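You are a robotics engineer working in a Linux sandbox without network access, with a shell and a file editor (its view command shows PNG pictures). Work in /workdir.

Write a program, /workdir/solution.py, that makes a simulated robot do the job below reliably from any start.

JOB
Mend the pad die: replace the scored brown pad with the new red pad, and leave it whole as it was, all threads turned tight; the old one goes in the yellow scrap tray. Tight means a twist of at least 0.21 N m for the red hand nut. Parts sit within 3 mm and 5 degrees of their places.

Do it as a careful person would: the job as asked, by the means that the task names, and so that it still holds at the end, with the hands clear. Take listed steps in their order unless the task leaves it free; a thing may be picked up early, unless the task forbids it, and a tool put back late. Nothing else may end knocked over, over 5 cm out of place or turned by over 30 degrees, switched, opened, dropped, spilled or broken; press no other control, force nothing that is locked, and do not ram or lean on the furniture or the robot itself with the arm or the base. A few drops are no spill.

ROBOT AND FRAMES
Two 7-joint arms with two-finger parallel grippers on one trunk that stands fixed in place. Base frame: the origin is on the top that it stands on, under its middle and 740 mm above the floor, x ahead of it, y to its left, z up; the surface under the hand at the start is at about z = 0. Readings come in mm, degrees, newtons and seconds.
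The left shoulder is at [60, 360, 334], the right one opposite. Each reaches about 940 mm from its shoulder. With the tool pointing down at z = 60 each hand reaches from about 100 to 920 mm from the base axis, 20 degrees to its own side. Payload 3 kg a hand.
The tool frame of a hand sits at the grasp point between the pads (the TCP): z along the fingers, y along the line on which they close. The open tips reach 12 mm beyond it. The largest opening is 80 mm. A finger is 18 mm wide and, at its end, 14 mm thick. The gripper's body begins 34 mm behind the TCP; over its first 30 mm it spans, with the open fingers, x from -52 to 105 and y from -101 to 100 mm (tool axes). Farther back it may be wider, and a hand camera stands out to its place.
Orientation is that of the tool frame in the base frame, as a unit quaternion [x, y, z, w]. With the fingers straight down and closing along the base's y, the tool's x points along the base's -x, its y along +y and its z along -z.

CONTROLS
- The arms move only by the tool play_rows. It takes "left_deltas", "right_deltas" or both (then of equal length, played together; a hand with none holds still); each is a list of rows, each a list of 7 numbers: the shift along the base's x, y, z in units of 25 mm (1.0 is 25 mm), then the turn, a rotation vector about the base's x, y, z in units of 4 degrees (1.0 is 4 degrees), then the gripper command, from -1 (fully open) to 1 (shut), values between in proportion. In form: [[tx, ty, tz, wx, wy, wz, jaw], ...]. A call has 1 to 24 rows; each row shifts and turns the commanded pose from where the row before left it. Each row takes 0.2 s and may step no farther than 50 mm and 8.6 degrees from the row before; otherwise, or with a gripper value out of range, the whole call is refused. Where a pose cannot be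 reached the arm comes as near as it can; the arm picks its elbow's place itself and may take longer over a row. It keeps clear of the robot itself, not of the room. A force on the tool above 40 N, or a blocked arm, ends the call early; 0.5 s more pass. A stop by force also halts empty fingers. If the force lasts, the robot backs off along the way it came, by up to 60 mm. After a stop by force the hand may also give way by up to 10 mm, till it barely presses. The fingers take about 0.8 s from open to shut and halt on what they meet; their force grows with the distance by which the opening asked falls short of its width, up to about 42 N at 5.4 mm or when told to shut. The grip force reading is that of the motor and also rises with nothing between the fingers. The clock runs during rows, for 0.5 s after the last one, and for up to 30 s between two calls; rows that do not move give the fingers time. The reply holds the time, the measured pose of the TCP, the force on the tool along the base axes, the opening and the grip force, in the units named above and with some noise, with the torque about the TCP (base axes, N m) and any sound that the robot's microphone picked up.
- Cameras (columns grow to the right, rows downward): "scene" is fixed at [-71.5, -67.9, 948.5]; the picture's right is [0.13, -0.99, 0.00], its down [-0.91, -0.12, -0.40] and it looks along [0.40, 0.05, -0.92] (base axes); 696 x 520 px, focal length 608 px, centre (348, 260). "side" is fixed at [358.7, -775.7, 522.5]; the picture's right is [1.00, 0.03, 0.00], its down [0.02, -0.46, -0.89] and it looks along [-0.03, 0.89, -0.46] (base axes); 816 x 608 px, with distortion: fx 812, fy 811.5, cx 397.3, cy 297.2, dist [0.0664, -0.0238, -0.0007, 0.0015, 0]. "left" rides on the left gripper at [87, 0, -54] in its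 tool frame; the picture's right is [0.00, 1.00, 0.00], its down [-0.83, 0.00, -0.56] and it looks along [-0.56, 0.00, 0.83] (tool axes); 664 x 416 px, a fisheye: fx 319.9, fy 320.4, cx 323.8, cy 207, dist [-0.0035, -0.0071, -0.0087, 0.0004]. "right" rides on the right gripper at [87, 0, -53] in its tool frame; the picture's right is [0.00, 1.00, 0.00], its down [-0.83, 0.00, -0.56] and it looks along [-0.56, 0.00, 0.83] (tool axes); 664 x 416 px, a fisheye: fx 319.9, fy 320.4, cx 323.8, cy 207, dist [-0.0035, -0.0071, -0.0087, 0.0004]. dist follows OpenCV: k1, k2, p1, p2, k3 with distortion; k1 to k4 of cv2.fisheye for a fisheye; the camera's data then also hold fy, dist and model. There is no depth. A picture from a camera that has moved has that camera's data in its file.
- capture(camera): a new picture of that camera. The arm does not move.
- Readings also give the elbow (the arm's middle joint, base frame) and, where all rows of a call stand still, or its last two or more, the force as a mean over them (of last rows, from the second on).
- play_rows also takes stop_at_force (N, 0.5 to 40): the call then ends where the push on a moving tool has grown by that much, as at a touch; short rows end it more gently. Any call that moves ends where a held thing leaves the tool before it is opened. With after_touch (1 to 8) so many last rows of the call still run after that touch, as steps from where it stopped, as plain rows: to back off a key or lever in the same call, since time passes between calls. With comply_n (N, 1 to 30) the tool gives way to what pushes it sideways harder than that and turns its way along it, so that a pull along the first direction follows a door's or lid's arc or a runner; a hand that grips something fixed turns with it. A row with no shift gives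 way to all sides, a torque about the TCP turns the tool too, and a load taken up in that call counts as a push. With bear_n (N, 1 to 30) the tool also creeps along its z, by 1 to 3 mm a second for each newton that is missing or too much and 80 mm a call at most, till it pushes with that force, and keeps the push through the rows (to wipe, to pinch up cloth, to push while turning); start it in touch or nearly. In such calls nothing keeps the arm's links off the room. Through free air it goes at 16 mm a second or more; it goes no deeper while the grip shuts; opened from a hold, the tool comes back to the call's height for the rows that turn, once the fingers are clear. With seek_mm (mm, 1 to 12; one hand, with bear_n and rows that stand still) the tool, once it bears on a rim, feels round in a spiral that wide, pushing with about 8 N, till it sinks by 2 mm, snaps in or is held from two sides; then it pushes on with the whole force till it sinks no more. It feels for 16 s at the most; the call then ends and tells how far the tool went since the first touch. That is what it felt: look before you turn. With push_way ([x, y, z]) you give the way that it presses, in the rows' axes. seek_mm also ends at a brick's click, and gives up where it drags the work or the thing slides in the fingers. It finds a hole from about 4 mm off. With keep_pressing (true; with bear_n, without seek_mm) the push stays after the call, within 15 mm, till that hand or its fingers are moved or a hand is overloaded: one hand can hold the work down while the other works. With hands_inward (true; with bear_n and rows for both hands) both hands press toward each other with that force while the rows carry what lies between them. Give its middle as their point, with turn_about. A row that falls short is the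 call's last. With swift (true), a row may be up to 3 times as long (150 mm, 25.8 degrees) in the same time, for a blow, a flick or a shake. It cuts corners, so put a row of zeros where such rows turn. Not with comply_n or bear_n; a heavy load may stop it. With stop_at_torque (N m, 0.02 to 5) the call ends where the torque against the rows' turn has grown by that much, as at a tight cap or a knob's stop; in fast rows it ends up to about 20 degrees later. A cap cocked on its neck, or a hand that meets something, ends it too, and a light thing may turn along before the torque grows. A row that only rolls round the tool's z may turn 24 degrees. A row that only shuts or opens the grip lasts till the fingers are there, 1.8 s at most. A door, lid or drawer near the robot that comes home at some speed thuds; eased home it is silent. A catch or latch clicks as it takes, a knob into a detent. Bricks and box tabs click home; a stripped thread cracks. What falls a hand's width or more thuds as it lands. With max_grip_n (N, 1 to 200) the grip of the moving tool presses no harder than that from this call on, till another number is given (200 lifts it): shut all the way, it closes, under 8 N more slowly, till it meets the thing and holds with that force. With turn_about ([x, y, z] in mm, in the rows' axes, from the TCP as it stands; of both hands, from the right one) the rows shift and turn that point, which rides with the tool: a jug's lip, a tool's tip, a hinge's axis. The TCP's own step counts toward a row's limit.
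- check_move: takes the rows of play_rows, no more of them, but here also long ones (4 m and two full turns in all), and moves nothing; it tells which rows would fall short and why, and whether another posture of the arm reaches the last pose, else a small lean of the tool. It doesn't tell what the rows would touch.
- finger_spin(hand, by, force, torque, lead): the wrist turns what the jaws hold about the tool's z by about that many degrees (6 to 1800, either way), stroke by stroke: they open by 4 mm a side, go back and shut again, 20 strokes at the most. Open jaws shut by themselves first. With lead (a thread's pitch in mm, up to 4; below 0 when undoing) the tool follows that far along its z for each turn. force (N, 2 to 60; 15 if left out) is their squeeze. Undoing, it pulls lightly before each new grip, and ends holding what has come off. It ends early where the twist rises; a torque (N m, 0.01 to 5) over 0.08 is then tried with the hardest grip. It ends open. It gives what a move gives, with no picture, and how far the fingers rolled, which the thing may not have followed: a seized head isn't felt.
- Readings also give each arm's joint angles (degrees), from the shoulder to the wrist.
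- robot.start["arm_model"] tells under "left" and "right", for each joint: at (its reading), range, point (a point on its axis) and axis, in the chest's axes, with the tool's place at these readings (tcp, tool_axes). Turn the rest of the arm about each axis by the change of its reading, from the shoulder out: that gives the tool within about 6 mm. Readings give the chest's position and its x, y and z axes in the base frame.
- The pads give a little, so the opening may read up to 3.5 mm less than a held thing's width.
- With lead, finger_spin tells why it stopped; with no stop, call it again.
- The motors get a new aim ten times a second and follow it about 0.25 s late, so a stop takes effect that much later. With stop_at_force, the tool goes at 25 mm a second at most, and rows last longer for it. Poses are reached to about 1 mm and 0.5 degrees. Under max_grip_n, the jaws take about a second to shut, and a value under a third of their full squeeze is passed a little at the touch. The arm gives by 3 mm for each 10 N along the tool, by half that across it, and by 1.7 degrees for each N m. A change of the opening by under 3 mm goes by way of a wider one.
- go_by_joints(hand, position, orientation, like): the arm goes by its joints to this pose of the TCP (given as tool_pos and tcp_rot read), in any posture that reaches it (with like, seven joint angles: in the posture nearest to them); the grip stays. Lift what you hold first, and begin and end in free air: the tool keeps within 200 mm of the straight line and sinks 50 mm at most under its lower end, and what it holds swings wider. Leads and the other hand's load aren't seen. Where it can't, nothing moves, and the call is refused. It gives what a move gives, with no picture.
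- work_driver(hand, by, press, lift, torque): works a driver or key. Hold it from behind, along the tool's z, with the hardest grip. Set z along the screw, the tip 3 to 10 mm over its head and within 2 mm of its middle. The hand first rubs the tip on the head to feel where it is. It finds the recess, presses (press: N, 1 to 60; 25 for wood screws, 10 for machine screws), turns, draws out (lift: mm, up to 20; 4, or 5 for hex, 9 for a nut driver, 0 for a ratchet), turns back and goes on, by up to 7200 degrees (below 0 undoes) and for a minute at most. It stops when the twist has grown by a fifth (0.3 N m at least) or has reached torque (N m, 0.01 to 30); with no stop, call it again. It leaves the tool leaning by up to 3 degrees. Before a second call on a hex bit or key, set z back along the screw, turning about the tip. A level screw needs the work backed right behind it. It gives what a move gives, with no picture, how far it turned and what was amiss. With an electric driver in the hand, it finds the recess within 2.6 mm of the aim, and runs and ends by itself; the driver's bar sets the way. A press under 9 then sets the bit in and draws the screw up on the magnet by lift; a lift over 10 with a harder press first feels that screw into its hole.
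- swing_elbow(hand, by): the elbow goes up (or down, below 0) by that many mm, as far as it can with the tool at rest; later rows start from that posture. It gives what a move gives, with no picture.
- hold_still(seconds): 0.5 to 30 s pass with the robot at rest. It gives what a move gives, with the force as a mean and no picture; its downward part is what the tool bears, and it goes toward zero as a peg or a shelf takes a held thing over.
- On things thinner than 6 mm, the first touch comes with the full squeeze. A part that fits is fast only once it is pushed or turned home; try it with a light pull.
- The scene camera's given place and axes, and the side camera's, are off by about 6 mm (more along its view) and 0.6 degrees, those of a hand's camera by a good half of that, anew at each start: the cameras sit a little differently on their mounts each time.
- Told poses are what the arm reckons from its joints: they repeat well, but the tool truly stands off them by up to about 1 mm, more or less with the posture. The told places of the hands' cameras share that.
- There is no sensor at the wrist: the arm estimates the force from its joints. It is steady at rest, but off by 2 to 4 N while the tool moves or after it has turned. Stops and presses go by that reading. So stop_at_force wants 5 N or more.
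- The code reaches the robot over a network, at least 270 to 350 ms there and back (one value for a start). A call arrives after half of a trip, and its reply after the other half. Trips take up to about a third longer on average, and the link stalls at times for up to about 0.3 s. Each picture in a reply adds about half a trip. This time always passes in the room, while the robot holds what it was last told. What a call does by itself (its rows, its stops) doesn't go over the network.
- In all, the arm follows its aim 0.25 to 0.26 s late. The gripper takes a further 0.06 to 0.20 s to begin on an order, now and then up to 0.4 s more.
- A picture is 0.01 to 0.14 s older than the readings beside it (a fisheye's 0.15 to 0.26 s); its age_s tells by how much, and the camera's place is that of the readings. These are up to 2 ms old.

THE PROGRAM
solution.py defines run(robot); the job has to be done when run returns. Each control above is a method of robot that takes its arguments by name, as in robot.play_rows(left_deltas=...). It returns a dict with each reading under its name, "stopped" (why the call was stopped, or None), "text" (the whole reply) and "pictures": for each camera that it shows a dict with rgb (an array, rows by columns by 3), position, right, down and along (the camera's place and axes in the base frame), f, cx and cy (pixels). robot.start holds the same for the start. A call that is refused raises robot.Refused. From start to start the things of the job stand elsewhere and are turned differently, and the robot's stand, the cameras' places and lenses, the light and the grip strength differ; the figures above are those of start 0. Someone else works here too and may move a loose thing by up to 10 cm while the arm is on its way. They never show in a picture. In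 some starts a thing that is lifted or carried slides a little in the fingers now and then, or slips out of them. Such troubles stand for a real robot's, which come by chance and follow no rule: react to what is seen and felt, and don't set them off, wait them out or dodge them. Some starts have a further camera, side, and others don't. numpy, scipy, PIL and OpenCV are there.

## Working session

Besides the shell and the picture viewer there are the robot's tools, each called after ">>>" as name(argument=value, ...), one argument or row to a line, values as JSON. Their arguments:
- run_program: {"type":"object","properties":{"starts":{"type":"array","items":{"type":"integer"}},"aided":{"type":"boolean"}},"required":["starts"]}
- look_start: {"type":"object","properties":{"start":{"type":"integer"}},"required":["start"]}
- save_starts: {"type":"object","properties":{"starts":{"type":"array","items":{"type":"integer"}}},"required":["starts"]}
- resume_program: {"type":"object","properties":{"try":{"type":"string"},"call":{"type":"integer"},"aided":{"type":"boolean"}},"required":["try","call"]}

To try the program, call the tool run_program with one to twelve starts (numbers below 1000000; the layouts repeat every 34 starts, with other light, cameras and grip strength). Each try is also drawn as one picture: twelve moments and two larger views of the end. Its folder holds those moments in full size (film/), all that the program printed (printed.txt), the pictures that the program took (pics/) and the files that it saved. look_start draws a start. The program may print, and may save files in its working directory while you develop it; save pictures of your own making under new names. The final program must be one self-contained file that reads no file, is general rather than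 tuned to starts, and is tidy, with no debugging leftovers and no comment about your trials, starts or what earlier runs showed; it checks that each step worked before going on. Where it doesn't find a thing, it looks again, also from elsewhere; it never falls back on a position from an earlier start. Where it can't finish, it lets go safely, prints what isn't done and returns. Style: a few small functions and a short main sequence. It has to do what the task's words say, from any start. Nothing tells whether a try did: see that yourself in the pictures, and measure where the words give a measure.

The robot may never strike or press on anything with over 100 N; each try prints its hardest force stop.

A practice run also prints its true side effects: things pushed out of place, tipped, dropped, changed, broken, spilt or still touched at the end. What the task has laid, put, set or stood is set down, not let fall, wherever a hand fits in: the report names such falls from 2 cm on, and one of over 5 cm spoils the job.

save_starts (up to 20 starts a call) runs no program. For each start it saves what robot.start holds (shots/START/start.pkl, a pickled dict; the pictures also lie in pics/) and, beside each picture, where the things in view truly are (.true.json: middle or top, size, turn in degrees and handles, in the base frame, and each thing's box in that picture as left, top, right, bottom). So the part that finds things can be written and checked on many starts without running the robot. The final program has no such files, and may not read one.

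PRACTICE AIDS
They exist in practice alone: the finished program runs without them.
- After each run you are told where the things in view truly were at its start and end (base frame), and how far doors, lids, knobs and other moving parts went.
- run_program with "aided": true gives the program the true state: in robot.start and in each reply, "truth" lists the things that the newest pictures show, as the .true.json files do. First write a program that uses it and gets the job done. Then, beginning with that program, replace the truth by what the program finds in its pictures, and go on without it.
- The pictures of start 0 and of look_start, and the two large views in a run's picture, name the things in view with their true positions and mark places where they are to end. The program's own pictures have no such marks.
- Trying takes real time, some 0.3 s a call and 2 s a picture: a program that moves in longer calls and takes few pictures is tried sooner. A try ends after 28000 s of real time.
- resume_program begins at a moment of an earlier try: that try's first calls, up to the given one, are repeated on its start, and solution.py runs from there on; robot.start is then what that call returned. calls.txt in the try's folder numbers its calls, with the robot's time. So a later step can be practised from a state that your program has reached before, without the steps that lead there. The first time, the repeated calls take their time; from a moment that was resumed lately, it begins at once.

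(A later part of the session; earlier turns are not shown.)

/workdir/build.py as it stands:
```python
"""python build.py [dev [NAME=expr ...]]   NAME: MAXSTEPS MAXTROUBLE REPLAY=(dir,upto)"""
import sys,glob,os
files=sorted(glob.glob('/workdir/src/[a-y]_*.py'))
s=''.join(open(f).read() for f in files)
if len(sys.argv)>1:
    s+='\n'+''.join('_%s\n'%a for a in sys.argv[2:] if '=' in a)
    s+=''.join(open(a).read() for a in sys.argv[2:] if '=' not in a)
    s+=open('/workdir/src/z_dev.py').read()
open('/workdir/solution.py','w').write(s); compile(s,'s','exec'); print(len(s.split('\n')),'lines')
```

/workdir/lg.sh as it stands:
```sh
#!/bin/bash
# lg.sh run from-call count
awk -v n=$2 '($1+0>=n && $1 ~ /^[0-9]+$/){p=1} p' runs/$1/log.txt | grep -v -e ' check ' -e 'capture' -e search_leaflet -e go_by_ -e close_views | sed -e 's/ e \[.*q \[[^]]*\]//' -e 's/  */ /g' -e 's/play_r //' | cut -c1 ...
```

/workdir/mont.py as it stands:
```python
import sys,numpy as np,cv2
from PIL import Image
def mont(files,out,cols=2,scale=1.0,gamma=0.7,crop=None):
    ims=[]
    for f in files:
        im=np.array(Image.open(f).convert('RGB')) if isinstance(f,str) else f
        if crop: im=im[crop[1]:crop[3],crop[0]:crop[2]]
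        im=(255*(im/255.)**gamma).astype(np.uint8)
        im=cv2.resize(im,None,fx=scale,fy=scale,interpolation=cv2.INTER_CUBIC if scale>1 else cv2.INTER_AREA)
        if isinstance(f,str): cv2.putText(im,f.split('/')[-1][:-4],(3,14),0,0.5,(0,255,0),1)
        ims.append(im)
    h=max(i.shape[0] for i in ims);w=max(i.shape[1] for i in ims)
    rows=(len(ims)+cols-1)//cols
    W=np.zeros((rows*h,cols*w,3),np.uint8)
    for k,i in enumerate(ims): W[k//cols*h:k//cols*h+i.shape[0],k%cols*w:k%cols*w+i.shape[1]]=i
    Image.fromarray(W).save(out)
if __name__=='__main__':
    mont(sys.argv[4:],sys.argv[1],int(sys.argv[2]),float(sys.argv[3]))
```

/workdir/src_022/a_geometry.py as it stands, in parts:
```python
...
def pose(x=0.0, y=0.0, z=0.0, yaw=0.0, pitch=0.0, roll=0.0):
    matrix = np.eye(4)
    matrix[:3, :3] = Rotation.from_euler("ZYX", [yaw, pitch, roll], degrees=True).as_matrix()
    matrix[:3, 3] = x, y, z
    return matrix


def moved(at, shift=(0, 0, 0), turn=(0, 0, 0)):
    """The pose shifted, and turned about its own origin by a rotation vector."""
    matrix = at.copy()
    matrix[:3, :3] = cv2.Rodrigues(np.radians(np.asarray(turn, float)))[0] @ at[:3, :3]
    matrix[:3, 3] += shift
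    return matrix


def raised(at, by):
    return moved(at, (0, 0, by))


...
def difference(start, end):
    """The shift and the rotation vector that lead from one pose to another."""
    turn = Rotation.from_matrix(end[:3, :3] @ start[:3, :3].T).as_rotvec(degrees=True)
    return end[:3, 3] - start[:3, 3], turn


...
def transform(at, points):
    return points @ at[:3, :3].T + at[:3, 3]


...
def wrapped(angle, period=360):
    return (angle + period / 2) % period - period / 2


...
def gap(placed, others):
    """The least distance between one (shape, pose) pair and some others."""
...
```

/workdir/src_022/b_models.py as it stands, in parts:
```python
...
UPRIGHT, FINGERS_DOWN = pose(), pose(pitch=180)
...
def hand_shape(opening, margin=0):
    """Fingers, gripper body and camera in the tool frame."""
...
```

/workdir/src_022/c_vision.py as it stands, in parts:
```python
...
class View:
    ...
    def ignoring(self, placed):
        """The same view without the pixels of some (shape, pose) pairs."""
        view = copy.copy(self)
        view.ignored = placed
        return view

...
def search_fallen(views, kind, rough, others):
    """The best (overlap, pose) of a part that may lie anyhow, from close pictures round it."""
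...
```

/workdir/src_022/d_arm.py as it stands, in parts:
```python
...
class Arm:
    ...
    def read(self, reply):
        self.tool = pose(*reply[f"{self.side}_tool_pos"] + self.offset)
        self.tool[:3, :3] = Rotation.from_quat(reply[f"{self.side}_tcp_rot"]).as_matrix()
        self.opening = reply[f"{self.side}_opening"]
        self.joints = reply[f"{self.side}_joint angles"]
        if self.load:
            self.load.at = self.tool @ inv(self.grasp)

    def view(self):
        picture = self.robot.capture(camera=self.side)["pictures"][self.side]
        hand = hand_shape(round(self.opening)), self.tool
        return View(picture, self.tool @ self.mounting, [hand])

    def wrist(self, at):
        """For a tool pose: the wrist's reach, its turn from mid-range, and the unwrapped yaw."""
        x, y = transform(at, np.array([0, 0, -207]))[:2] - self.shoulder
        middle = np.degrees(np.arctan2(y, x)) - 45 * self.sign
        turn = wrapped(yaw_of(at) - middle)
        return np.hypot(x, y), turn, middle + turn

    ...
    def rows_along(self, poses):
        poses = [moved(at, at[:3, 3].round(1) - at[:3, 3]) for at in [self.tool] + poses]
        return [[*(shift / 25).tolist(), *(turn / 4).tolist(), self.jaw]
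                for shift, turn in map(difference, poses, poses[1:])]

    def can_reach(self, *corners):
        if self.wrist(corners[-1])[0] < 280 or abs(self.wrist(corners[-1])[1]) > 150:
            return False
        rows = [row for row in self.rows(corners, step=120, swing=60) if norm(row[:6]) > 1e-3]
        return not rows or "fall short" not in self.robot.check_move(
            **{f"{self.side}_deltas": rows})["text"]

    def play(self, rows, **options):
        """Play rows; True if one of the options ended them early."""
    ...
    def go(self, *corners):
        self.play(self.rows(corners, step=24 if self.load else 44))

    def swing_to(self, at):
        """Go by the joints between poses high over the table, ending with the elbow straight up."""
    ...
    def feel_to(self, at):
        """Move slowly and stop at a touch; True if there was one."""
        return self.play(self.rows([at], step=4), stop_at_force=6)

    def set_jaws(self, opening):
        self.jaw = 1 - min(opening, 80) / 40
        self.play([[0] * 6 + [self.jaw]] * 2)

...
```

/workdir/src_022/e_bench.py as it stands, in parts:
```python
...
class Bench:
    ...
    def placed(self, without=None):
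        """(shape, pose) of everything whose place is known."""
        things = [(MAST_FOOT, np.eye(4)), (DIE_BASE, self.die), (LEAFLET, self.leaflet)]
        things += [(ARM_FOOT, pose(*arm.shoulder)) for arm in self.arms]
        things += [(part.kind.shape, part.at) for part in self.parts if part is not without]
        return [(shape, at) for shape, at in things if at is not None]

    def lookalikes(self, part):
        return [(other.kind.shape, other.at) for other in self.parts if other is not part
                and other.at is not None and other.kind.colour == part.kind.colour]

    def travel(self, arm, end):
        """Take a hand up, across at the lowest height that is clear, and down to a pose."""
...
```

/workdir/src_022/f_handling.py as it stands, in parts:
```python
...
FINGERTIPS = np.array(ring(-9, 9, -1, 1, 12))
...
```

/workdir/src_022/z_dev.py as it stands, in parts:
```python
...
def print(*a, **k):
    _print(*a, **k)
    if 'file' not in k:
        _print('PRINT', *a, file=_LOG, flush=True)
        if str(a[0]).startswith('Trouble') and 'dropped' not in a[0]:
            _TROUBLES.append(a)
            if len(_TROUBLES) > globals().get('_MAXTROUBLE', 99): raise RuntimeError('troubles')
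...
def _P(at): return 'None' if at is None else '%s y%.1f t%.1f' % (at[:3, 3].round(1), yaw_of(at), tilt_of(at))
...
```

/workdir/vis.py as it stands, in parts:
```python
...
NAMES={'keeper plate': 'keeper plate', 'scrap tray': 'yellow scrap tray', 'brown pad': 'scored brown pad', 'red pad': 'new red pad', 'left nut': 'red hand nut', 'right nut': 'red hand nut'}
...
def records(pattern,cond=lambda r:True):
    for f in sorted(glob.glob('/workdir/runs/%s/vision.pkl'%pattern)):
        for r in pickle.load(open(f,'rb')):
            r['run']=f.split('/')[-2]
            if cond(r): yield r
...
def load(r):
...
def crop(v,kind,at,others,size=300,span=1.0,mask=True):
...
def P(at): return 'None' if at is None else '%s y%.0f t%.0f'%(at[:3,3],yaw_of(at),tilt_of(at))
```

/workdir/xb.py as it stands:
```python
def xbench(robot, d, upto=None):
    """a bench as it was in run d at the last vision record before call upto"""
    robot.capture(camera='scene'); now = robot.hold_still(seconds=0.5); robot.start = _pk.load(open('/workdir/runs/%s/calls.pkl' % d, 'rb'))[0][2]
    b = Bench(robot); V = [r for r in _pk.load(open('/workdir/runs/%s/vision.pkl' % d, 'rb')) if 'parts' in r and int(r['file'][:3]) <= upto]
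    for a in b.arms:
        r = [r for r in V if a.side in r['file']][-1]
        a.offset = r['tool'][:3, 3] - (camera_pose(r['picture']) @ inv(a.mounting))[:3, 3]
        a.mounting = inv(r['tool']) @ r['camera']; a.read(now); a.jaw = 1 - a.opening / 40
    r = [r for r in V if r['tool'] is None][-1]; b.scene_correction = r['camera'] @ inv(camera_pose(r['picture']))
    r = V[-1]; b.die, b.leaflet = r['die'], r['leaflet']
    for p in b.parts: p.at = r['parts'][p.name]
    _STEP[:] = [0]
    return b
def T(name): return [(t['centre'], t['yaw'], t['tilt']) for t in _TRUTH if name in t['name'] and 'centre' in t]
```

```bash
cd /workdir && cut -c1-420 runs/024_start106/log.txt; python - <<'E'
import pickle
C=pickle.load(open('/workdir/runs/022_start106/calls.pkl','rb'))
for c in C[195:205]: print(c[2]['text'][:400])
E
ls runs/024_start106/film
```

```text
1 capture scene
PRINT reach False
3 t443 go_by_ l 0  [ 330.2 -109.7  329.4] [-105.1    0.     0. ] o 67.5 F [-2  0  1] e [ 99 292] q [ 54  -1   6 120   0  61 -45] 
4 t448 play_r l 24  [ 183.  -250.3  115.1] [35.6 32.1  0.1] o 39.5 F [ 2 -1  2] e [138 149] q [ 67  29   8 115  50  35  68] 
5 t451 play_r l 5  [ 167.  -261.6   95.4] [47.7 34.8 -0. ] o 39.5 F [ 1 -2  1] e [157 143] q [ 59  33  21 117  56  22  71] 
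6 t452 play_r l 2  [ 166.9 -262.    60.7] [48.1 35.3 -0.2] o 39.5 F [ 3 -2  4] e [170 129] q [ 57  38  23 115  59  18  66] 
7 t453 play_r l 4 {'stop_at_force': 6} [ 167.1 -262.2   57.7] [48.3 35.3 -0.1] o 39.5 F [-1 -1  0] e [171 127] q [ 57  38  23 115  60  18  66] ["left hand out of reach, approached as far as the arm can: row 2 (row 2: the arm would meet the robot's body; short by 3.0 mm and 0.0 degrees)"]
PRINT Traceback (most recent call last):
  File "solution.py", line 1441, in run
    try: _run(_Proxy(robot, *globals().get('_REPLAY', ())))
         ~~~~^^^^^^^^^^^^^^^^^^^^^^^^^^^^^^^^^^^^^^^^^^^^^^
  File "solution.py", line 1315, in run
    drag((-25, 22, 0), 0, 40, 35, 5)
    ~~~~^^^^^^^^^^^^^^^^^^^^^^^^^^^^
  File "solution.py", line 1311, in drag
    b.travel(arm, raised(tool, 40)); arm.go(raised(tool, 6)); print(arm.feel_to(raised(tool, -4)), _P(arm.tool @ FINGERS_DOWN), _P(tool @ FINGERS_DOWN))
                                                                    ~~~~~~~~~~~^^^^^^^^^^^^^^^^^^
  File "solution.py", line 668, in feel_to
    return self.play(self.rows([at], step=4), stop_at_force=6)
           ~~~~~~~~~^^^^^^^^^^^^^^^^^^^^^^^^^^^^^^^^^^^^^^^^^^
  File "solution.py", line 647, in play
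    raise Trouble(f"the {self.side} arm stopped short: {stopped or 'out of reach'}")
<run_path>.Trouble: the left arm stopped short: out of reach

left hand would fall short: row 9, 10 (row 9: the arm would meet the other arm; short by 18.0 mm and 4.0 degrees; no clear posture reaches the last pose from here; it does with the tool turned by [-14.0, 3.0, 4.0] degrees about the base axes)
left hand would fall short: row 9, 10 (row 9: the arm would meet the other arm; short by 11.0 mm and 2.0 degrees; no clear posture reaches the last pose from here; it does with the tool turned by [-14.0, -1.0, 4.0] degrees about the base axes)
left hand would fall short: row 9, 10 (row 9: the arm would meet the other arm; short by 22.0 mm and 0.0 degrees; no clear posture reaches the last pose from here; it does with the tool turned by [-14.0, 3.0, 4.0] degrees about the base axes)
left hand would fall short: row 9, 10 (row 9: the arm would meet the robot's body; short by 6.0 mm and 0.0 degrees; no clear posture reaches the last pose from here; it does with the tool turned by [-25.0, 6.0, 15.0] degrees about the base axes)
left hand would fall short: row 9, 10 (row 9: the arm would meet the robot's body; short by 9.0 mm and 2.0 degrees; no clear posture reaches the last pose from here; it does with the tool turned by [-29.0, -1.0, 8.0] degrees about the base axes)
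left hand would fall short: row 10 (row 10: the arm would meet the robot's body; short by 43.0 mm and 0.0 degrees; no clear posture reaches the last pose from here; it does with the tool turned by [-13.0, 3.0, 8.0] degrees about the base axes)
left hand would fall short: row 9, 10 (row 9: the arm would meet the robot's body; short by 6.0 mm and 1.0 degrees; no clear posture reaches the last pose from here; it does with the tool turned by [-25.0, 6.0, 15.0] degrees about the base axes)
left hand would fall short: row 9, 10 (row 9: the arm would meet the other arm; short by 12.0 mm and 0.0 degrees; no clear posture reaches the last pose from here; it does with the tool turned by [-29.0, -1.0, 8.0] degrees about the base axes)
left hand would fall short: row 9, 10 (row 9: the arm would meet the robot's body; short by 5.0 mm and 0.0 degrees; no clear posture reaches the last pose from here; it does with the tool turned by [-13.0, -1.0, 8.0] degrees about the base axes)
left hand would fall short: row 10 (row 10: the arm would meet the robot's body; short by 40.0 mm and 0.0 degrees; another posture of the arm reaches the last pose)
00_435s.png
01_435s.png
02_435s.png
03_438s.png
04_438s.png
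05_438s.png
06_438s.png
07_438s.png
08_438s.png
09_453s.png
10_453s.png
11_453s.png
```

View /workdir/runs/024_start106/film.png

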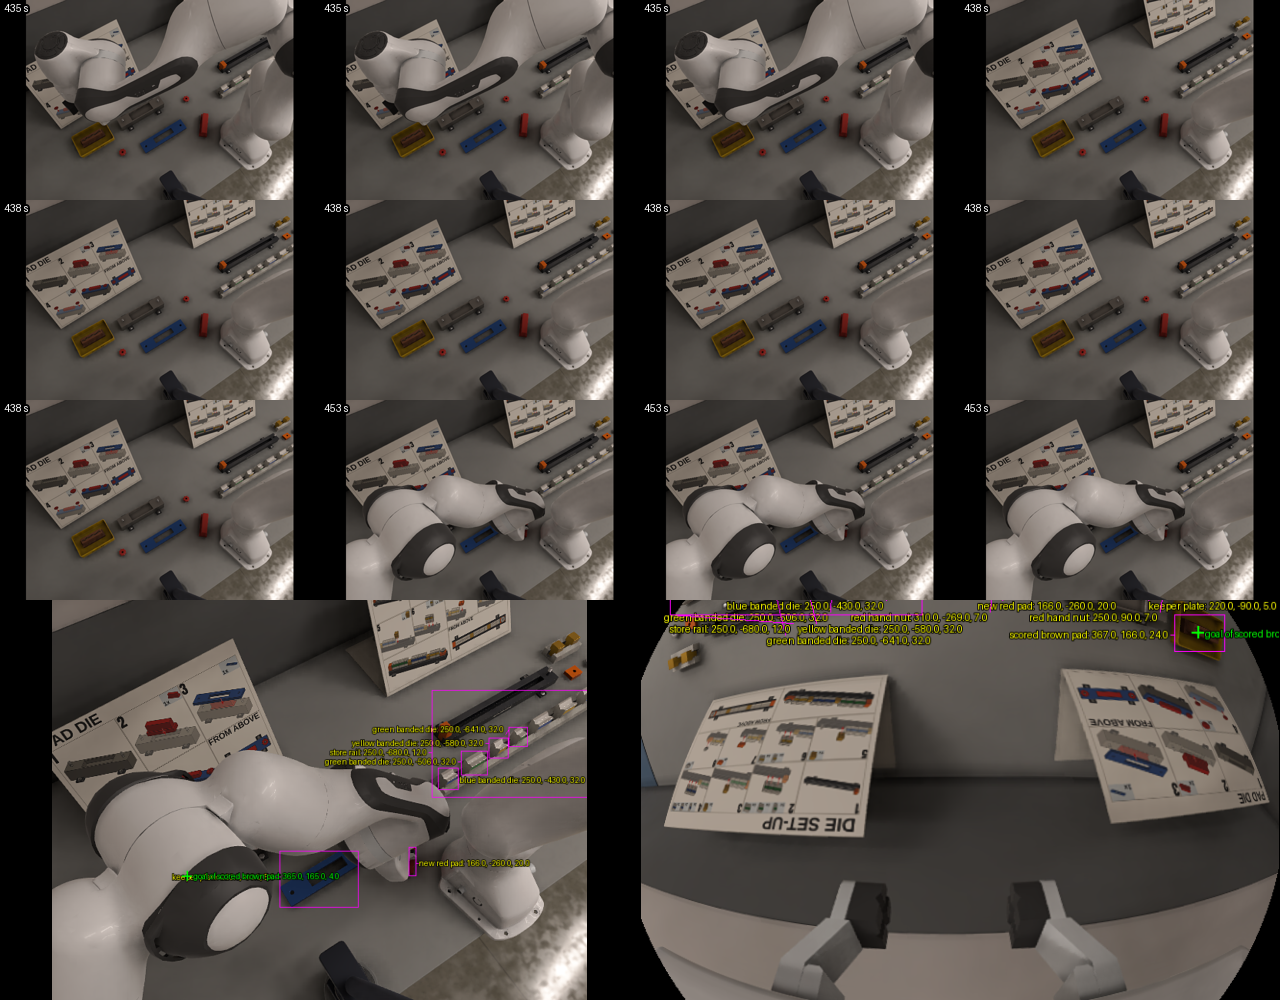

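```bash
cd /workdir && cat > x1.py <<'E'
def run(robot):
    b = xbench(robot, '022_start106', 194); arm = b.arms[0]
    arm.jaw = 1; b.travel(arm, arm.gate)
    for az in (0, 45, 90):
        for side, lean in ((180, 0), (180, -15), (180, -30), (180, -40), (0, 45), (0, 60)):
            out = []
            for z in (50, 24):
                lo, hi = 84, 212
                for _ in range(5):
                    r = (lo + hi) / 2
                    tool = pose(60, -360, z, az) @ pose(r, yaw=side) @ pose(pitch=lean) @ FINGERS_DOWN
                    if arm.can_reach(raised(tool, 40), tool): hi = r
                    else: lo = r
                out.append(hi)
            print(az, side, lean, out, round(arm.wrist(tool)[1]))
    def drag(shift, turn, opening, lean, n, off=0):
        c, yaw, _ = T('new red')[0]
        at = pose(*c, wrapped(yaw + 42, 180) - 42)
        tool = at @ pose(0, off, 20, -90) @ pose(pitch=-lean) @ pose(yaw=0) @ FINGERS_DOWN
        low = transform(tool, FINGERTIPS); low = low[low[:, 2] < low[:, 2].min() + 0.1].mean(0)
        tool = moved(tool, tool[:3, 3] - low)
        arm.jaw = 1 - opening / 40
        print('reach', arm.can_reach(raised(tool, 60), tool))
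        b.travel(arm, raised(tool, 40)); arm.go(raised(tool, 6)); print(arm.feel_to(raised(tool, -4)), _P(arm.tool @ FINGERS_DOWN), _P(tool @ FINGERS_DOWN))
        rows = arm.rows([moved(arm.tool, shift, (0, 0, turn))], step=5, swing=3)
        r = robot.play_rows(left_deltas=rows, bear_n=n, push_way=[0, 0, -1]); arm.read(r); print(r['stopped'], r['left_contact_force'], _P(arm.tool @ FINGERS_DOWN))
        arm.go(raised(arm.tool, 60)); arm.view(); print(shift, turn, c, yaw, '->', T('new red'))
    drag((-25, 22, 0), 0, 40, 25, 5)
    drag((25, 30, 0), 0, 40, 25, 5, -4)
    drag((30, 0, 0), 20, 40, 25, 5)
    drag((0, 30, 0), -20, 0, 0, 5)
    drag((20, -20, 0), 30, 0, 0, 3)
E
python build.py dev xb.py x1.py
```

```text
1459 lines
```

>>> resume_program(
  try="022_start106",
  call=193,
  aided=true,
)

```text
start 106: the program ran to its end; ended at 549 s after 201 calls; force stops 0; side effects: none; picture: runs/025_start106/film.png
truly, at the start (base frame, mm): new red pad middle [166.0, -260.0, 20.0], turned -42.0 degrees; keeper plate middle [355.0, -60.0, 47.0], turned -90.0 degrees; red hand nut middle [355.0, 26.0, 59.0], turned -90.0 degrees; red hand nut middle [355.0, -146.0, 59.0], turned -90.0 degrees; scored brown pad middle [355.0, -60.0, 48.0], turned -90.0 degrees; yellow scrap tray top [365.0, 165.0, 4.0], turned -90.0 degrees; pad die leaflet middle [592.0, 62.0, 133.0], turned -86.0 degrees; yellow scrap tray middle [365.0, 165.0, 15.0], turned -90.0 degrees; blue banded die middle [250.0, -430.0, 32.0], turned -90.0 degrees; green banded die middle [250.0, -506.0, 32.0], turned -90.0 degrees
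truly, at the end (base frame, mm): new red pad middle [202.0, -205.0, 20.0], turned -38.0 degrees; keeper plate middle [227.0, -79.0, 5.0], turned -86.0 degrees; red hand nut middle [250.0, 90.0, 7.0], turned 1.0 degrees; red hand nut middle [310.0, -269.0, 7.0], turned -45.0 degrees; scored brown pad middle [367.0, 166.0, 24.0], turned -90.0 degrees; yellow scrap tray top [365.0, 165.0, 4.0], turned -90.0 degrees; blue banded die middle [250.0, -430.0, 32.0], turned -90.0 degrees; green banded die middle [250.0, -506.0, 32.0], turned -90.0 degrees; yellow banded die middle [250.0, -580.0, 32.0], turned -90.0 degrees; yellow scrap tray middle [365.0, 165.0, 15.0], turned -90.0 degrees; green banded die middle [250.0, -641.0, 32.0], turned -90.0 degrees
0 180 0 [172.0, 156.0] -57
0 180 -15 [140.0, 140.0] -60
0 180 -30 [124.0, 124.0] -62
0 180 -40 [116.0, 116.0] -64
0 0 45 [124.0, 136.0] 114
0 0 60 [212, 212] 107
45 180 0 [160.0, 160.0] -11
45 180 -15 [144.0, 144.0] -14
45 180 -30 [128.0, 128.0] -16
45 180 -40 [124.0, 120.0] -18
45 0 45 [212, 212] 152
45 0 60 [196.0, 196.0] 150
90 180 0 [196.0, 192.0] 45
90 180 -15 [144.0, 144.0] 45
90 180 -30 [128.0, 128.0] 45
90 180 -40 [212, 212] 45
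90 0 45 [160.0, 140.0] -135
90 0 60 [212, 212] -135
reach True
True [ 164.7 -262.8   55.1] y-132.1 t25.1 [ 163.9 -262.3   54.7] y-132.0 t25.0
None [2.4, -2.6, 4.9] [ 140.2 -241.6   55.2] y-132.0 t25.2
(-25, 22, 0) 0 [166.0, -260.0, 20.0] -42.0 -> [([142.0, -239.0, 20.0], -42.0, 0)]
reach True
True [ 137.7 -244.8   55.2] y-132.1 t25.0 [ 137.3 -244.3   54.7] y-132.0 t25.0
None [-0.6, -3.8, 4.6] [ 162.1 -215.6   55. ] y-132.0 t25.0
(25, 30, 0) 0 [142.0, -239.0, 20.0] -42.0 -> [([166.0, -210.0, 20.0], -43.0, 0)]
reach True
True [ 163.6 -212.7   55. ] y-133.1 t25.0 [ 163.9 -212.3   54.7] y-133.0 t25.0
None [-1.6, 1.3, 8.2] [ 193.4 -213.    55.2] y-113.2 t25.0
(30, 0, 0) 20 [166.0, -210.0, 20.0] -43.0 -> [([188.0, -210.0, 20.0], -30.0, 0)]
reach True
True [ 187.7 -210.7   52.5] y-119.9 t0.3 [ 188. -210.   52.] y-120.0 t0.0
None [-0.2, -2.5, 3.4] [ 187.5 -182.6   52.6] y-139.8 t0.6
(0, 30, 0) -20 [188.0, -210.0, 20.0] -30.0 -> [([189.0, -184.0, 20.0], -48.0, 0)]
reach True
True [ 189.8 -184.7   52.5] y-137.8 t0.2 [ 189. -184.   52.] y-138.0 t0.0
None [-3.0, 0.4, 5.3] [ 209.8 -204.9   52.6] y-108.0 t0.3
(20, -20, 0) 30 [189.0, -184.0, 20.0] -48.0 -> [([202.0, -205.0, 20.0], -38.0, 0)]
```

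```bash
cd /workdir && cat > x1.py <<'E'
def meet(giver, ga, gb, place=(430, 0, 350)):
    a, c = -ga[:3, 2], -gb[:3, 2]
    y = (a - c) / norm(a - c) * giver.sign; z = a + c + 0.01 * ga[:3, 0]; z -= y * (y @ z); z /= norm(z)
    at = pose(*place); at[:3, :3] = [np.cross(y, z), y, z]
    return at
def run(robot):
    b = xbench(robot, '022_start106', 194); L, R = b.arms
    def jgo(arm, at):
        x, y = transform(at, np.array([0, 0, -207]))[:2] - arm.shoulder
        like = [-arm.sign * np.degrees(np.arctan2(y, x)), -8, 0, 115, 0, 75, -45]
        r = robot.go_by_joints(hand=arm.side, position=at[:3, 3].tolist(), like=list(map(float, like)), orientation=Rotation.from_matrix(at[:3, :3]).as_quat().tolist()); arm.read(r)
        print('  jgo', arm.side, difference(arm.tool, at), arm.joints, r[arm.side + '_elbow'], r['stopped'])
    def line(arm, end, n=10):
        s, t = difference(arm.tool, end); return arm.rows_along([moved(arm.tool, s * k, t * k) for k in np.linspace(0, 1, n + 1)[1:]])
    for name, ga, gb, wa, wb in [('nut', pose(z=-6, pitch=180) @ FINGERS_DOWN, pose(z=7.5, yaw=90) @ FINGERS_DOWN, 29, 45),
                         ('pad upside', pose(z=-16, roll=180) @ FINGERS_DOWN, pose(z=13) @ FINGERS_DOWN, 32, 42),
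                         ('pad side', pose(y=-4, roll=90) @ pose(32, pitch=30) @ FINGERS_DOWN, pose(z=13, yaw=180) @ pose(22, pitch=30) @ FINGERS_DOWN, 40, 42),
                         ('pad side2', pose(y=-4, roll=90) @ pose(32, pitch=45) @ FINGERS_DOWN, pose(z=13, yaw=180) @ pose(32, pitch=45) @ FINGERS_DOWN, 40, 42)]:
        at = meet(R, ga, gb); print(name, 'gap', gap((hand_shape(wa), ga), [(hand_shape(wb), gb)]))
        R.set_jaws(wa); L.set_jaws(wb)
        try:
            jgo(R, at @ ga); jgo(L, at @ gb @ pose(z=-120))
            print(robot.check_move(left_deltas=line(L, at @ gb @ pose(z=20), 14))['text'])
            r = robot.play_rows(left_deltas=line(L, at @ gb), stop_at_force=6); L.read(r); print(r['stopped'], difference(L.tool, at @ gb)); robot.capture(camera='scene')
            L.play(line(L, at @ gb @ pose(z=-120)))
        except robot.Refused as e: print('REFUSED', e)
        L.swing_to(L.rest); R.swing_to(R.rest)
E
python build.py dev xb.py x1.py
```

```text
1454 lines
```

>>> resume_program(
  try="022_start106",
  call=193,
  aided=true,
)

```text
start 106: the program ran to its end; ended at 478 s after 16 calls; force stops 0; side effects: none; picture: runs/026_start106/film.png
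truly, at the start (base frame, mm): new red pad middle [166.0, -260.0, 20.0], turned -42.0 degrees; keeper plate middle [355.0, -60.0, 47.0], turned -90.0 degrees; red hand nut middle [355.0, 26.0, 59.0], turned -90.0 degrees; red hand nut middle [355.0, -146.0, 59.0], turned -90.0 degrees; scored brown pad middle [355.0, -60.0, 48.0], turned -90.0 degrees; yellow scrap tray top [365.0, 165.0, 4.0], turned -90.0 degrees; pad die leaflet middle [592.0, 62.0, 133.0], turned -86.0 degrees; yellow scrap tray middle [365.0, 165.0, 15.0], turned -90.0 degrees; blue banded die middle [250.0, -430.0, 32.0], turned -90.0 degrees; green banded die middle [250.0, -506.0, 32.0], turned -90.0 degrees
truly, at the end (base frame, mm): new red pad middle [166.0, -260.0, 20.0], turned -42.0 degrees; keeper plate middle [220.0, -90.0, 5.0], turned -90.0 degrees; red hand nut middle [250.0, 90.0, 7.0], turned 1.0 degrees; red hand nut middle [310.0, -269.0, 7.0], turned -45.0 degrees; scored brown pad middle [367.0, 166.0, 24.0], turned -90.0 degrees; yellow scrap tray top [365.0, 165.0, 4.0], turned -90.0 degrees; pad die leaflet middle [592.0, 62.0, 133.0], turned -86.0 degrees; yellow scrap tray middle [365.0, 165.0, 15.0], turned -90.0 degrees
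nut gap 13.333333333333329
solution.py:1322: UserWarning: Gimbal lock detected. Setting third angle to zero since it is not possible to uniquely determine all angles.
  jgo(R, at @ ga); jgo(L, at @ gb @ pose(z=-120))
  jgo right (array([-0.1,  0.2,  0.2]), array([-0.,  0., -0.])) [112.6, -54.6, -77.3, 145.8, 87.7, 26.0, 30.4] [229.1, -557.1, 532.1] None
  jgo left (array([ 0.3, -2.2, -0.6]), array([0.2, 0. , 0.2])) [33.7, -15.3, -28.1, 153.7, 90.4, 80.5, -50.6] [71.0, 400.0, 658.0] None
every row is in reach
None (array([0.7, 0. , 0.6]), array([0. , 0. , 0.2]))
pad upside gap 4.999999999999993
  jgo right (array([ 0.6, -0.1, -0.1]), array([-0.1,  0.2,  0.1])) [110.3, -55.1, -76.6, 147.1, 86.4, 26.2, 31.0] [222.0, -564.9, 530.0] None
DEV STOP stopped (left hand): the arm was blocked; the commanded pose is now the measured one
```

```bash
cd /workdir && tail -32 runs/026_start106/log.txt | cut -c1-300; ls runs/026_start106/pics; rm -f pics/a.png; python mont.py pics/a.png 2 1 $(ls runs/026_start106/pics/*scene.png | tail -1) $(ls runs/026_start106/film/*.png | tail -1)
```

```text
9 capture scene
10 t460 play_r l 10  [430.9 125.9 349.6] [  0.3   0.  -90. ] o 44.5 F [3 0 0] e [ 70 397] q [ 32 -15 -26 154  91  80 -51] 
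11 t463 go_by_ l 0  [510.6 360.3 499.6] [ 0.1 -0.   0.1] o 44.5 F [ 0 -4 -2] e [ 33 362] q [  1 -19  -1 115   0  85   0] 
12 t467 go_by_ r 0  [ 509.6 -360.1  500.3] [-0.1  0.2  0.1] o 28.8 F [-5 -1 -1] e [  33 -360] q [  0 -20   0 114   0  85   0] 
PRINT pad upside gap 4.999999999999993
13 t469 play_r r 2  [ 509.7 -359.9  500.3] [-0.1  0.2  0.1] o 31.8 F [-5 -1 -1] e [  33 -360] q [  0 -20   0 114   0  85   0] 
14 t470 play_r l 2  [510.6 360.2 499.6] [0.  0.  0.1] o 41.5 F [ 1 -3 -2] e [ 33 362] q [  1 -19  -1 115   0  85   0] 
15 t475 go_by_ r 0  [429.2 -15.8 350. ] [ 26.5  89.7 116.6] o 31.8 F [-9 -1  3] e [ 222 -565] q [110 -55 -77 147  86  26  31] 
PRINT   jgo right (array([ 0.6, -0.1, -0.1]), array([-0.1,  0.2,  0.1])) [110.3, -55.1, -76.6, 147.1, 86.4, 26.2, 31.0] [222.0, -564.9, 530.0] None
t: 477.6
left_tool_pos: [433.2, 137.5, 357.7]
left_tcp_rot: [-0.474, 0.552, -0.498, -0.472]
left_contact_force: [3.1, -2.9, 1.9]
left_ft_torque: [0.05, 0.15, -0.05]
left_opening: 41.5
left_gripper_force: 0.1
left_joint angles: [46.9, -19.2, -41.6, 151.6, 82.0, 75.5, 37.8]
left_elbow: [69.0, 431.0, 653.0]
right_tool_pos: [429.5, -16.0, 350.3]
right_tcp_rot: [0.499, 0.501, 0.502, -0.498]
right_contact_force: [-7.9, -2.0, 3.4]
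right_ft_torque: [0.04, 0.44, -0.81]
right_opening: 31.8
right_gripper_force: 0.0
right_joint angles: [110.3, -55.1, -76.5, 147.0, 86.4, 26.2, 31.1]
right_elbow: [221.0, -565.0, 531.0]
the left forearm leant on something, up to 13 N
chest position: [-0.1, -0.0, 333.9]
chest axes: [[1.0, 0.0, 0.0], [0.0, 1.0, 0.0], [0.0, 0.0, 1.0]]
stops so far: 1
stopped (left hand): the arm was blocked; the commanded pose is now the measured one
PRINT DEV STOP stopped (left hand): the arm was blocked; the commanded pose is now the measured one
236_scene.json
236_scene.png
244_scene.json
244_scene.png
```

View /workdir/pics/a.png

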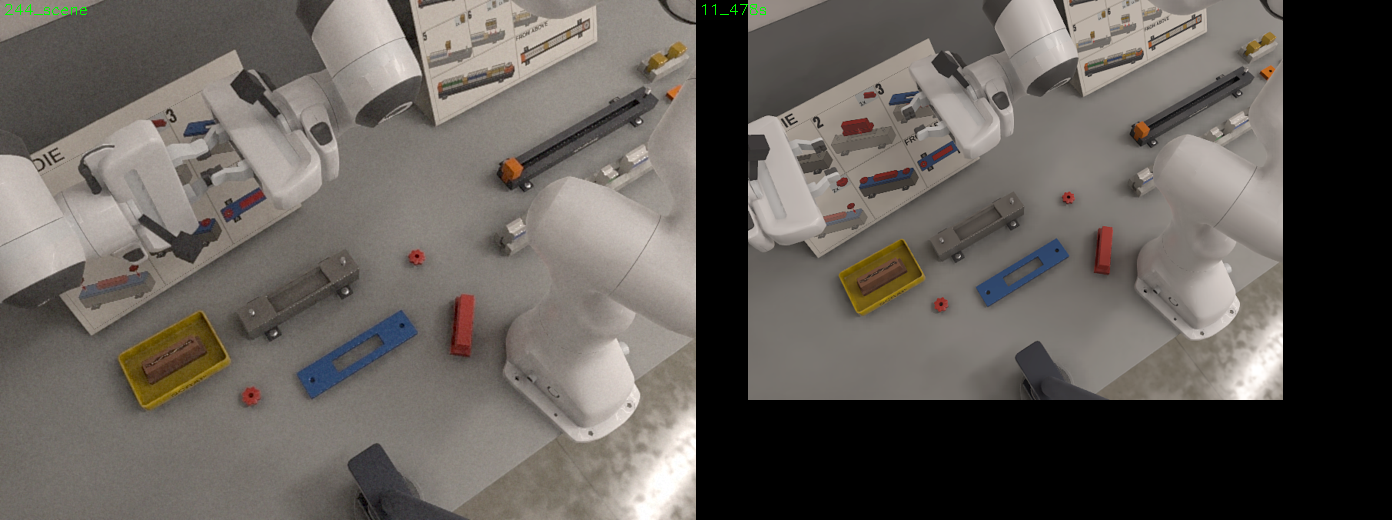

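```bash
cd /workdir; ./lg.sh 021_start69 360 24 | grep -v -e 'scrap tray' -e 'brown pad' -e nut -e keeper -e search_fallen; ./lg.sh 021_start77 275 24 | grep -v -e 'scrap tray' -e 'brown pad' -e nut -e keeper -e search_fallen; grep hunt runs/021_start7[89]/log.txt | cut -c1-200; cat > t_show.py <<'E'
exec(open('vis.py').read())
ims=[]
for run in sys.argv[1:]:
    R=list(records(run)); k=max(i for i,r in enumerate(R) if r['fn']=='fallen'); f=R[k]; L=[load(r) for r in R[k-f['count']:k]]
    b,p=L[0][:2]; views=[l[2].ignoring(b.lookalikes(p)) for l in L]
    s,at=search_fallen(views,p.kind,f['rough'],b.placed(p)); print(run,s,P(at),[(t['centre'],t['yaw'],t['tilt']) for t in R[k-1]['truth'] if t['name']==NAMES[p.name]])
    ims.append(np.hstack(([crop(v,p.kind,at,b.placed(p),330,.8) for v in views]+[np.zeros((330,330,3),np.uint8)]*4)[:4]))
cv2.imwrite('pics/a.png',np.vstack(ims)[...,::-1])
E
rm -f pics/a.png; python t_show.py 021_start69 021_start77 021_start79 021_start78
```

```text
360 t828 l 16 [246.4 -53.5 120. ] [-70.6 0. 0. ] o 79.8 F [ 1 0 -1] 
363 t833 l 15 [246.8 -53.2 120. ] [ 9.4 0.1 -0.2] o 79.8 F [-1 -1 2] 
 hunt red pad [244.9 -59.6 50.9] y-90.1 t63.4 ERR [ 0.9 0.4 -0.1] y-0.1 truetilt 63 (10.9s)
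 choose None (0.0s)
 choose None (0.1s)
 choose red pad left approach [-12. 4. 0.] y0.0 t67.2 o76 goal [370. 360. 46.9] y180.0 t103.0 (1.2s)
370 t858 l 22 [246.4 -47.8 115.1] [-90.1 -30.1 0.3] o 75.9 F [-2 -3 0] 
 seen_at red pad [245.4 -59.6 50.9] y-89.9 t63.4 ov 0.99 ERR [ 1.4 0.4 -0.1] y0.1 truetilt 63 (0.1s)
372 t863 l 17 {'stop_at_force': 6} [247.2 -47.7 54.4] [-90. -30. 0.2] o 75.9 F [0 2 2] 
 seen_at red pad [246.6 -57.8 50.9] y-89.4 t63.4 ov 0.98 ERR [ 2.6 2.2 -0.1] y0.6 truetilt 63 (0.0s)
374 t866 l 2 [254.8 -48.7 54.6] [-89.6 -30. 0.4] o 46.3 F [16 0 1] 
375 t868 l 2 [255. -48.8 54.5] [-89.5 -29.9 0.3] o 76.2 F [1 0 0] 
376 t869 l 3 [247.3 -47.7 114.1] [-89.7 -29.7 -0.1] o 76.2 F [1 1 2] 
PRINT Trouble: the fingers did not close rightly on the red pad.
377 t874 l 11 [ 329.8 -110.2 329.9] [-105.1 -0.3 -0.2] o 76.2 F [1 2 0] 
 seen_at red pad [250.7 -60.2 50.9] y-89.6 t63.4 ov 0.99 ERR [ 0.7 -0.2 1.9] y0.4 truetilt 71 (0.1s)
 choose None (0.0s)
 choose None (0.1s)
276 t619 l 16 [358.3 -16.7 119.9] [-56.8 -0.3 0. ] o 79.9 F [ 0 0 -2] 
279 t624 l 16 [357.4 -16.8 120. ] [23.7 0.1 -0.1] o 79.9 F [2 0 0] 
 hunt red pad [342.4 -10.3 51.7] y-90.3 t57.8 ERR [ 0.4 -0.3 -0.3] y-0.3 truetilt 58 (11.9s)
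 choose None (0.0s)
 choose None (0.1s)
 choose red pad left approach [-32. 4. 0.] y0.1 t62.5 o80 goal [310. 360. 46.9] y-135.1 t103.0 (0.4s)
284 t647 l 23 [344.4 21.9 115.6] [-89.9 -29.7 -0. ] o 79.9 F [ 0 -1 0] 
 seen_at red pad [342.6 -10.6 51.7] y-90.4 t57.8 ov 0.99 ERR [ 0.6 -0.6 -0.3] y-0.4 truetilt 58 (0.1s)
286 t652 l 17 {'stop_at_force': 6} [344.7 21.5 55.5] [-90.4 -29.7 -0.1] o 79.9 F [ 0 -1 0] 
 seen_at red pad [342.6 -9.4 51.7] y-90.6 t57.8 ov 0.95 ERR [ 0.6 0.6 -0.3] y-0.6 truetilt 58 (0.1s)
288 t654 l 2 [353.1 21.2 55.2] [-90.4 -30.1 1. ] o 46.9 F [20 -3 0] 
289 t657 l 2 [353.3 21.3 55.2] [-90.4 -30.1 1. ] o 79.6 F [ 0 -1 0] 
290 t658 l 3 [345.6 21.6 115.4] [-90.2 -29.9 0.1] o 79.6 F [-2 -2 0] 
PRINT Trouble: the fingers did not close rightly on the red pad.
291 t661 l 11 [ 329.4 -110.1 329.3] [-105.4 -0.2 -0.1] o 79.6 F [ 0 1 -1] 
 seen_at red pad [345.6 -10.7 51.7] y-91.8 t57.8 ov 1.00 ERR [-1.4 -0.7 1.7] y-0.8 truetilt 68 (0.1s)
 choose None (0.0s)
 choose None (0.1s)
runs/021_start78/log.txt:      hunt left nut [279.4 217.9  14.8] y-177.1 t90.0 ERR [4.4 0.9 3.8] y-22.1 truetilt 0 (14.2s)
runs/021_start79/log.txt:      hunt keeper plate [246.  -71.5   5. ] y88.0 t0.0 ERR [-0.  -0.5  0. ] y-0.0 truetilt 0 (3.6s)
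runs/021_start79/log.txt:      hunt brown pad [364.8  39.6  52.5] y90.0 t46.4 ERR [-0.2 -0.4 -0.5] y-0.0 truetilt 46 (8.9s)
021_start69 0.993861034790234 [244.9 -59.6  50.9] y-90 t63 [([244.0, -60.0, 51.0], -90.0, 63)]
021_start77 0.9937362120527993 [342.4 -10.3  51.7] y-90 t58 [([342.0, -10.0, 52.0], -90.0, 58)]
021_start79 0.9888393590653977 [364.8  39.6  52.5] y90 t46 [([365.0, 40.0, 53.0], -90.0, 46)]
021_start78 0.8777895241078983 [279.4 217.9  14.8] y-177 t90 [([275.0, 217.0, 11.0], 25.0, 0), ([280.0, -271.0, 7.0], 0.0, 0)]
```

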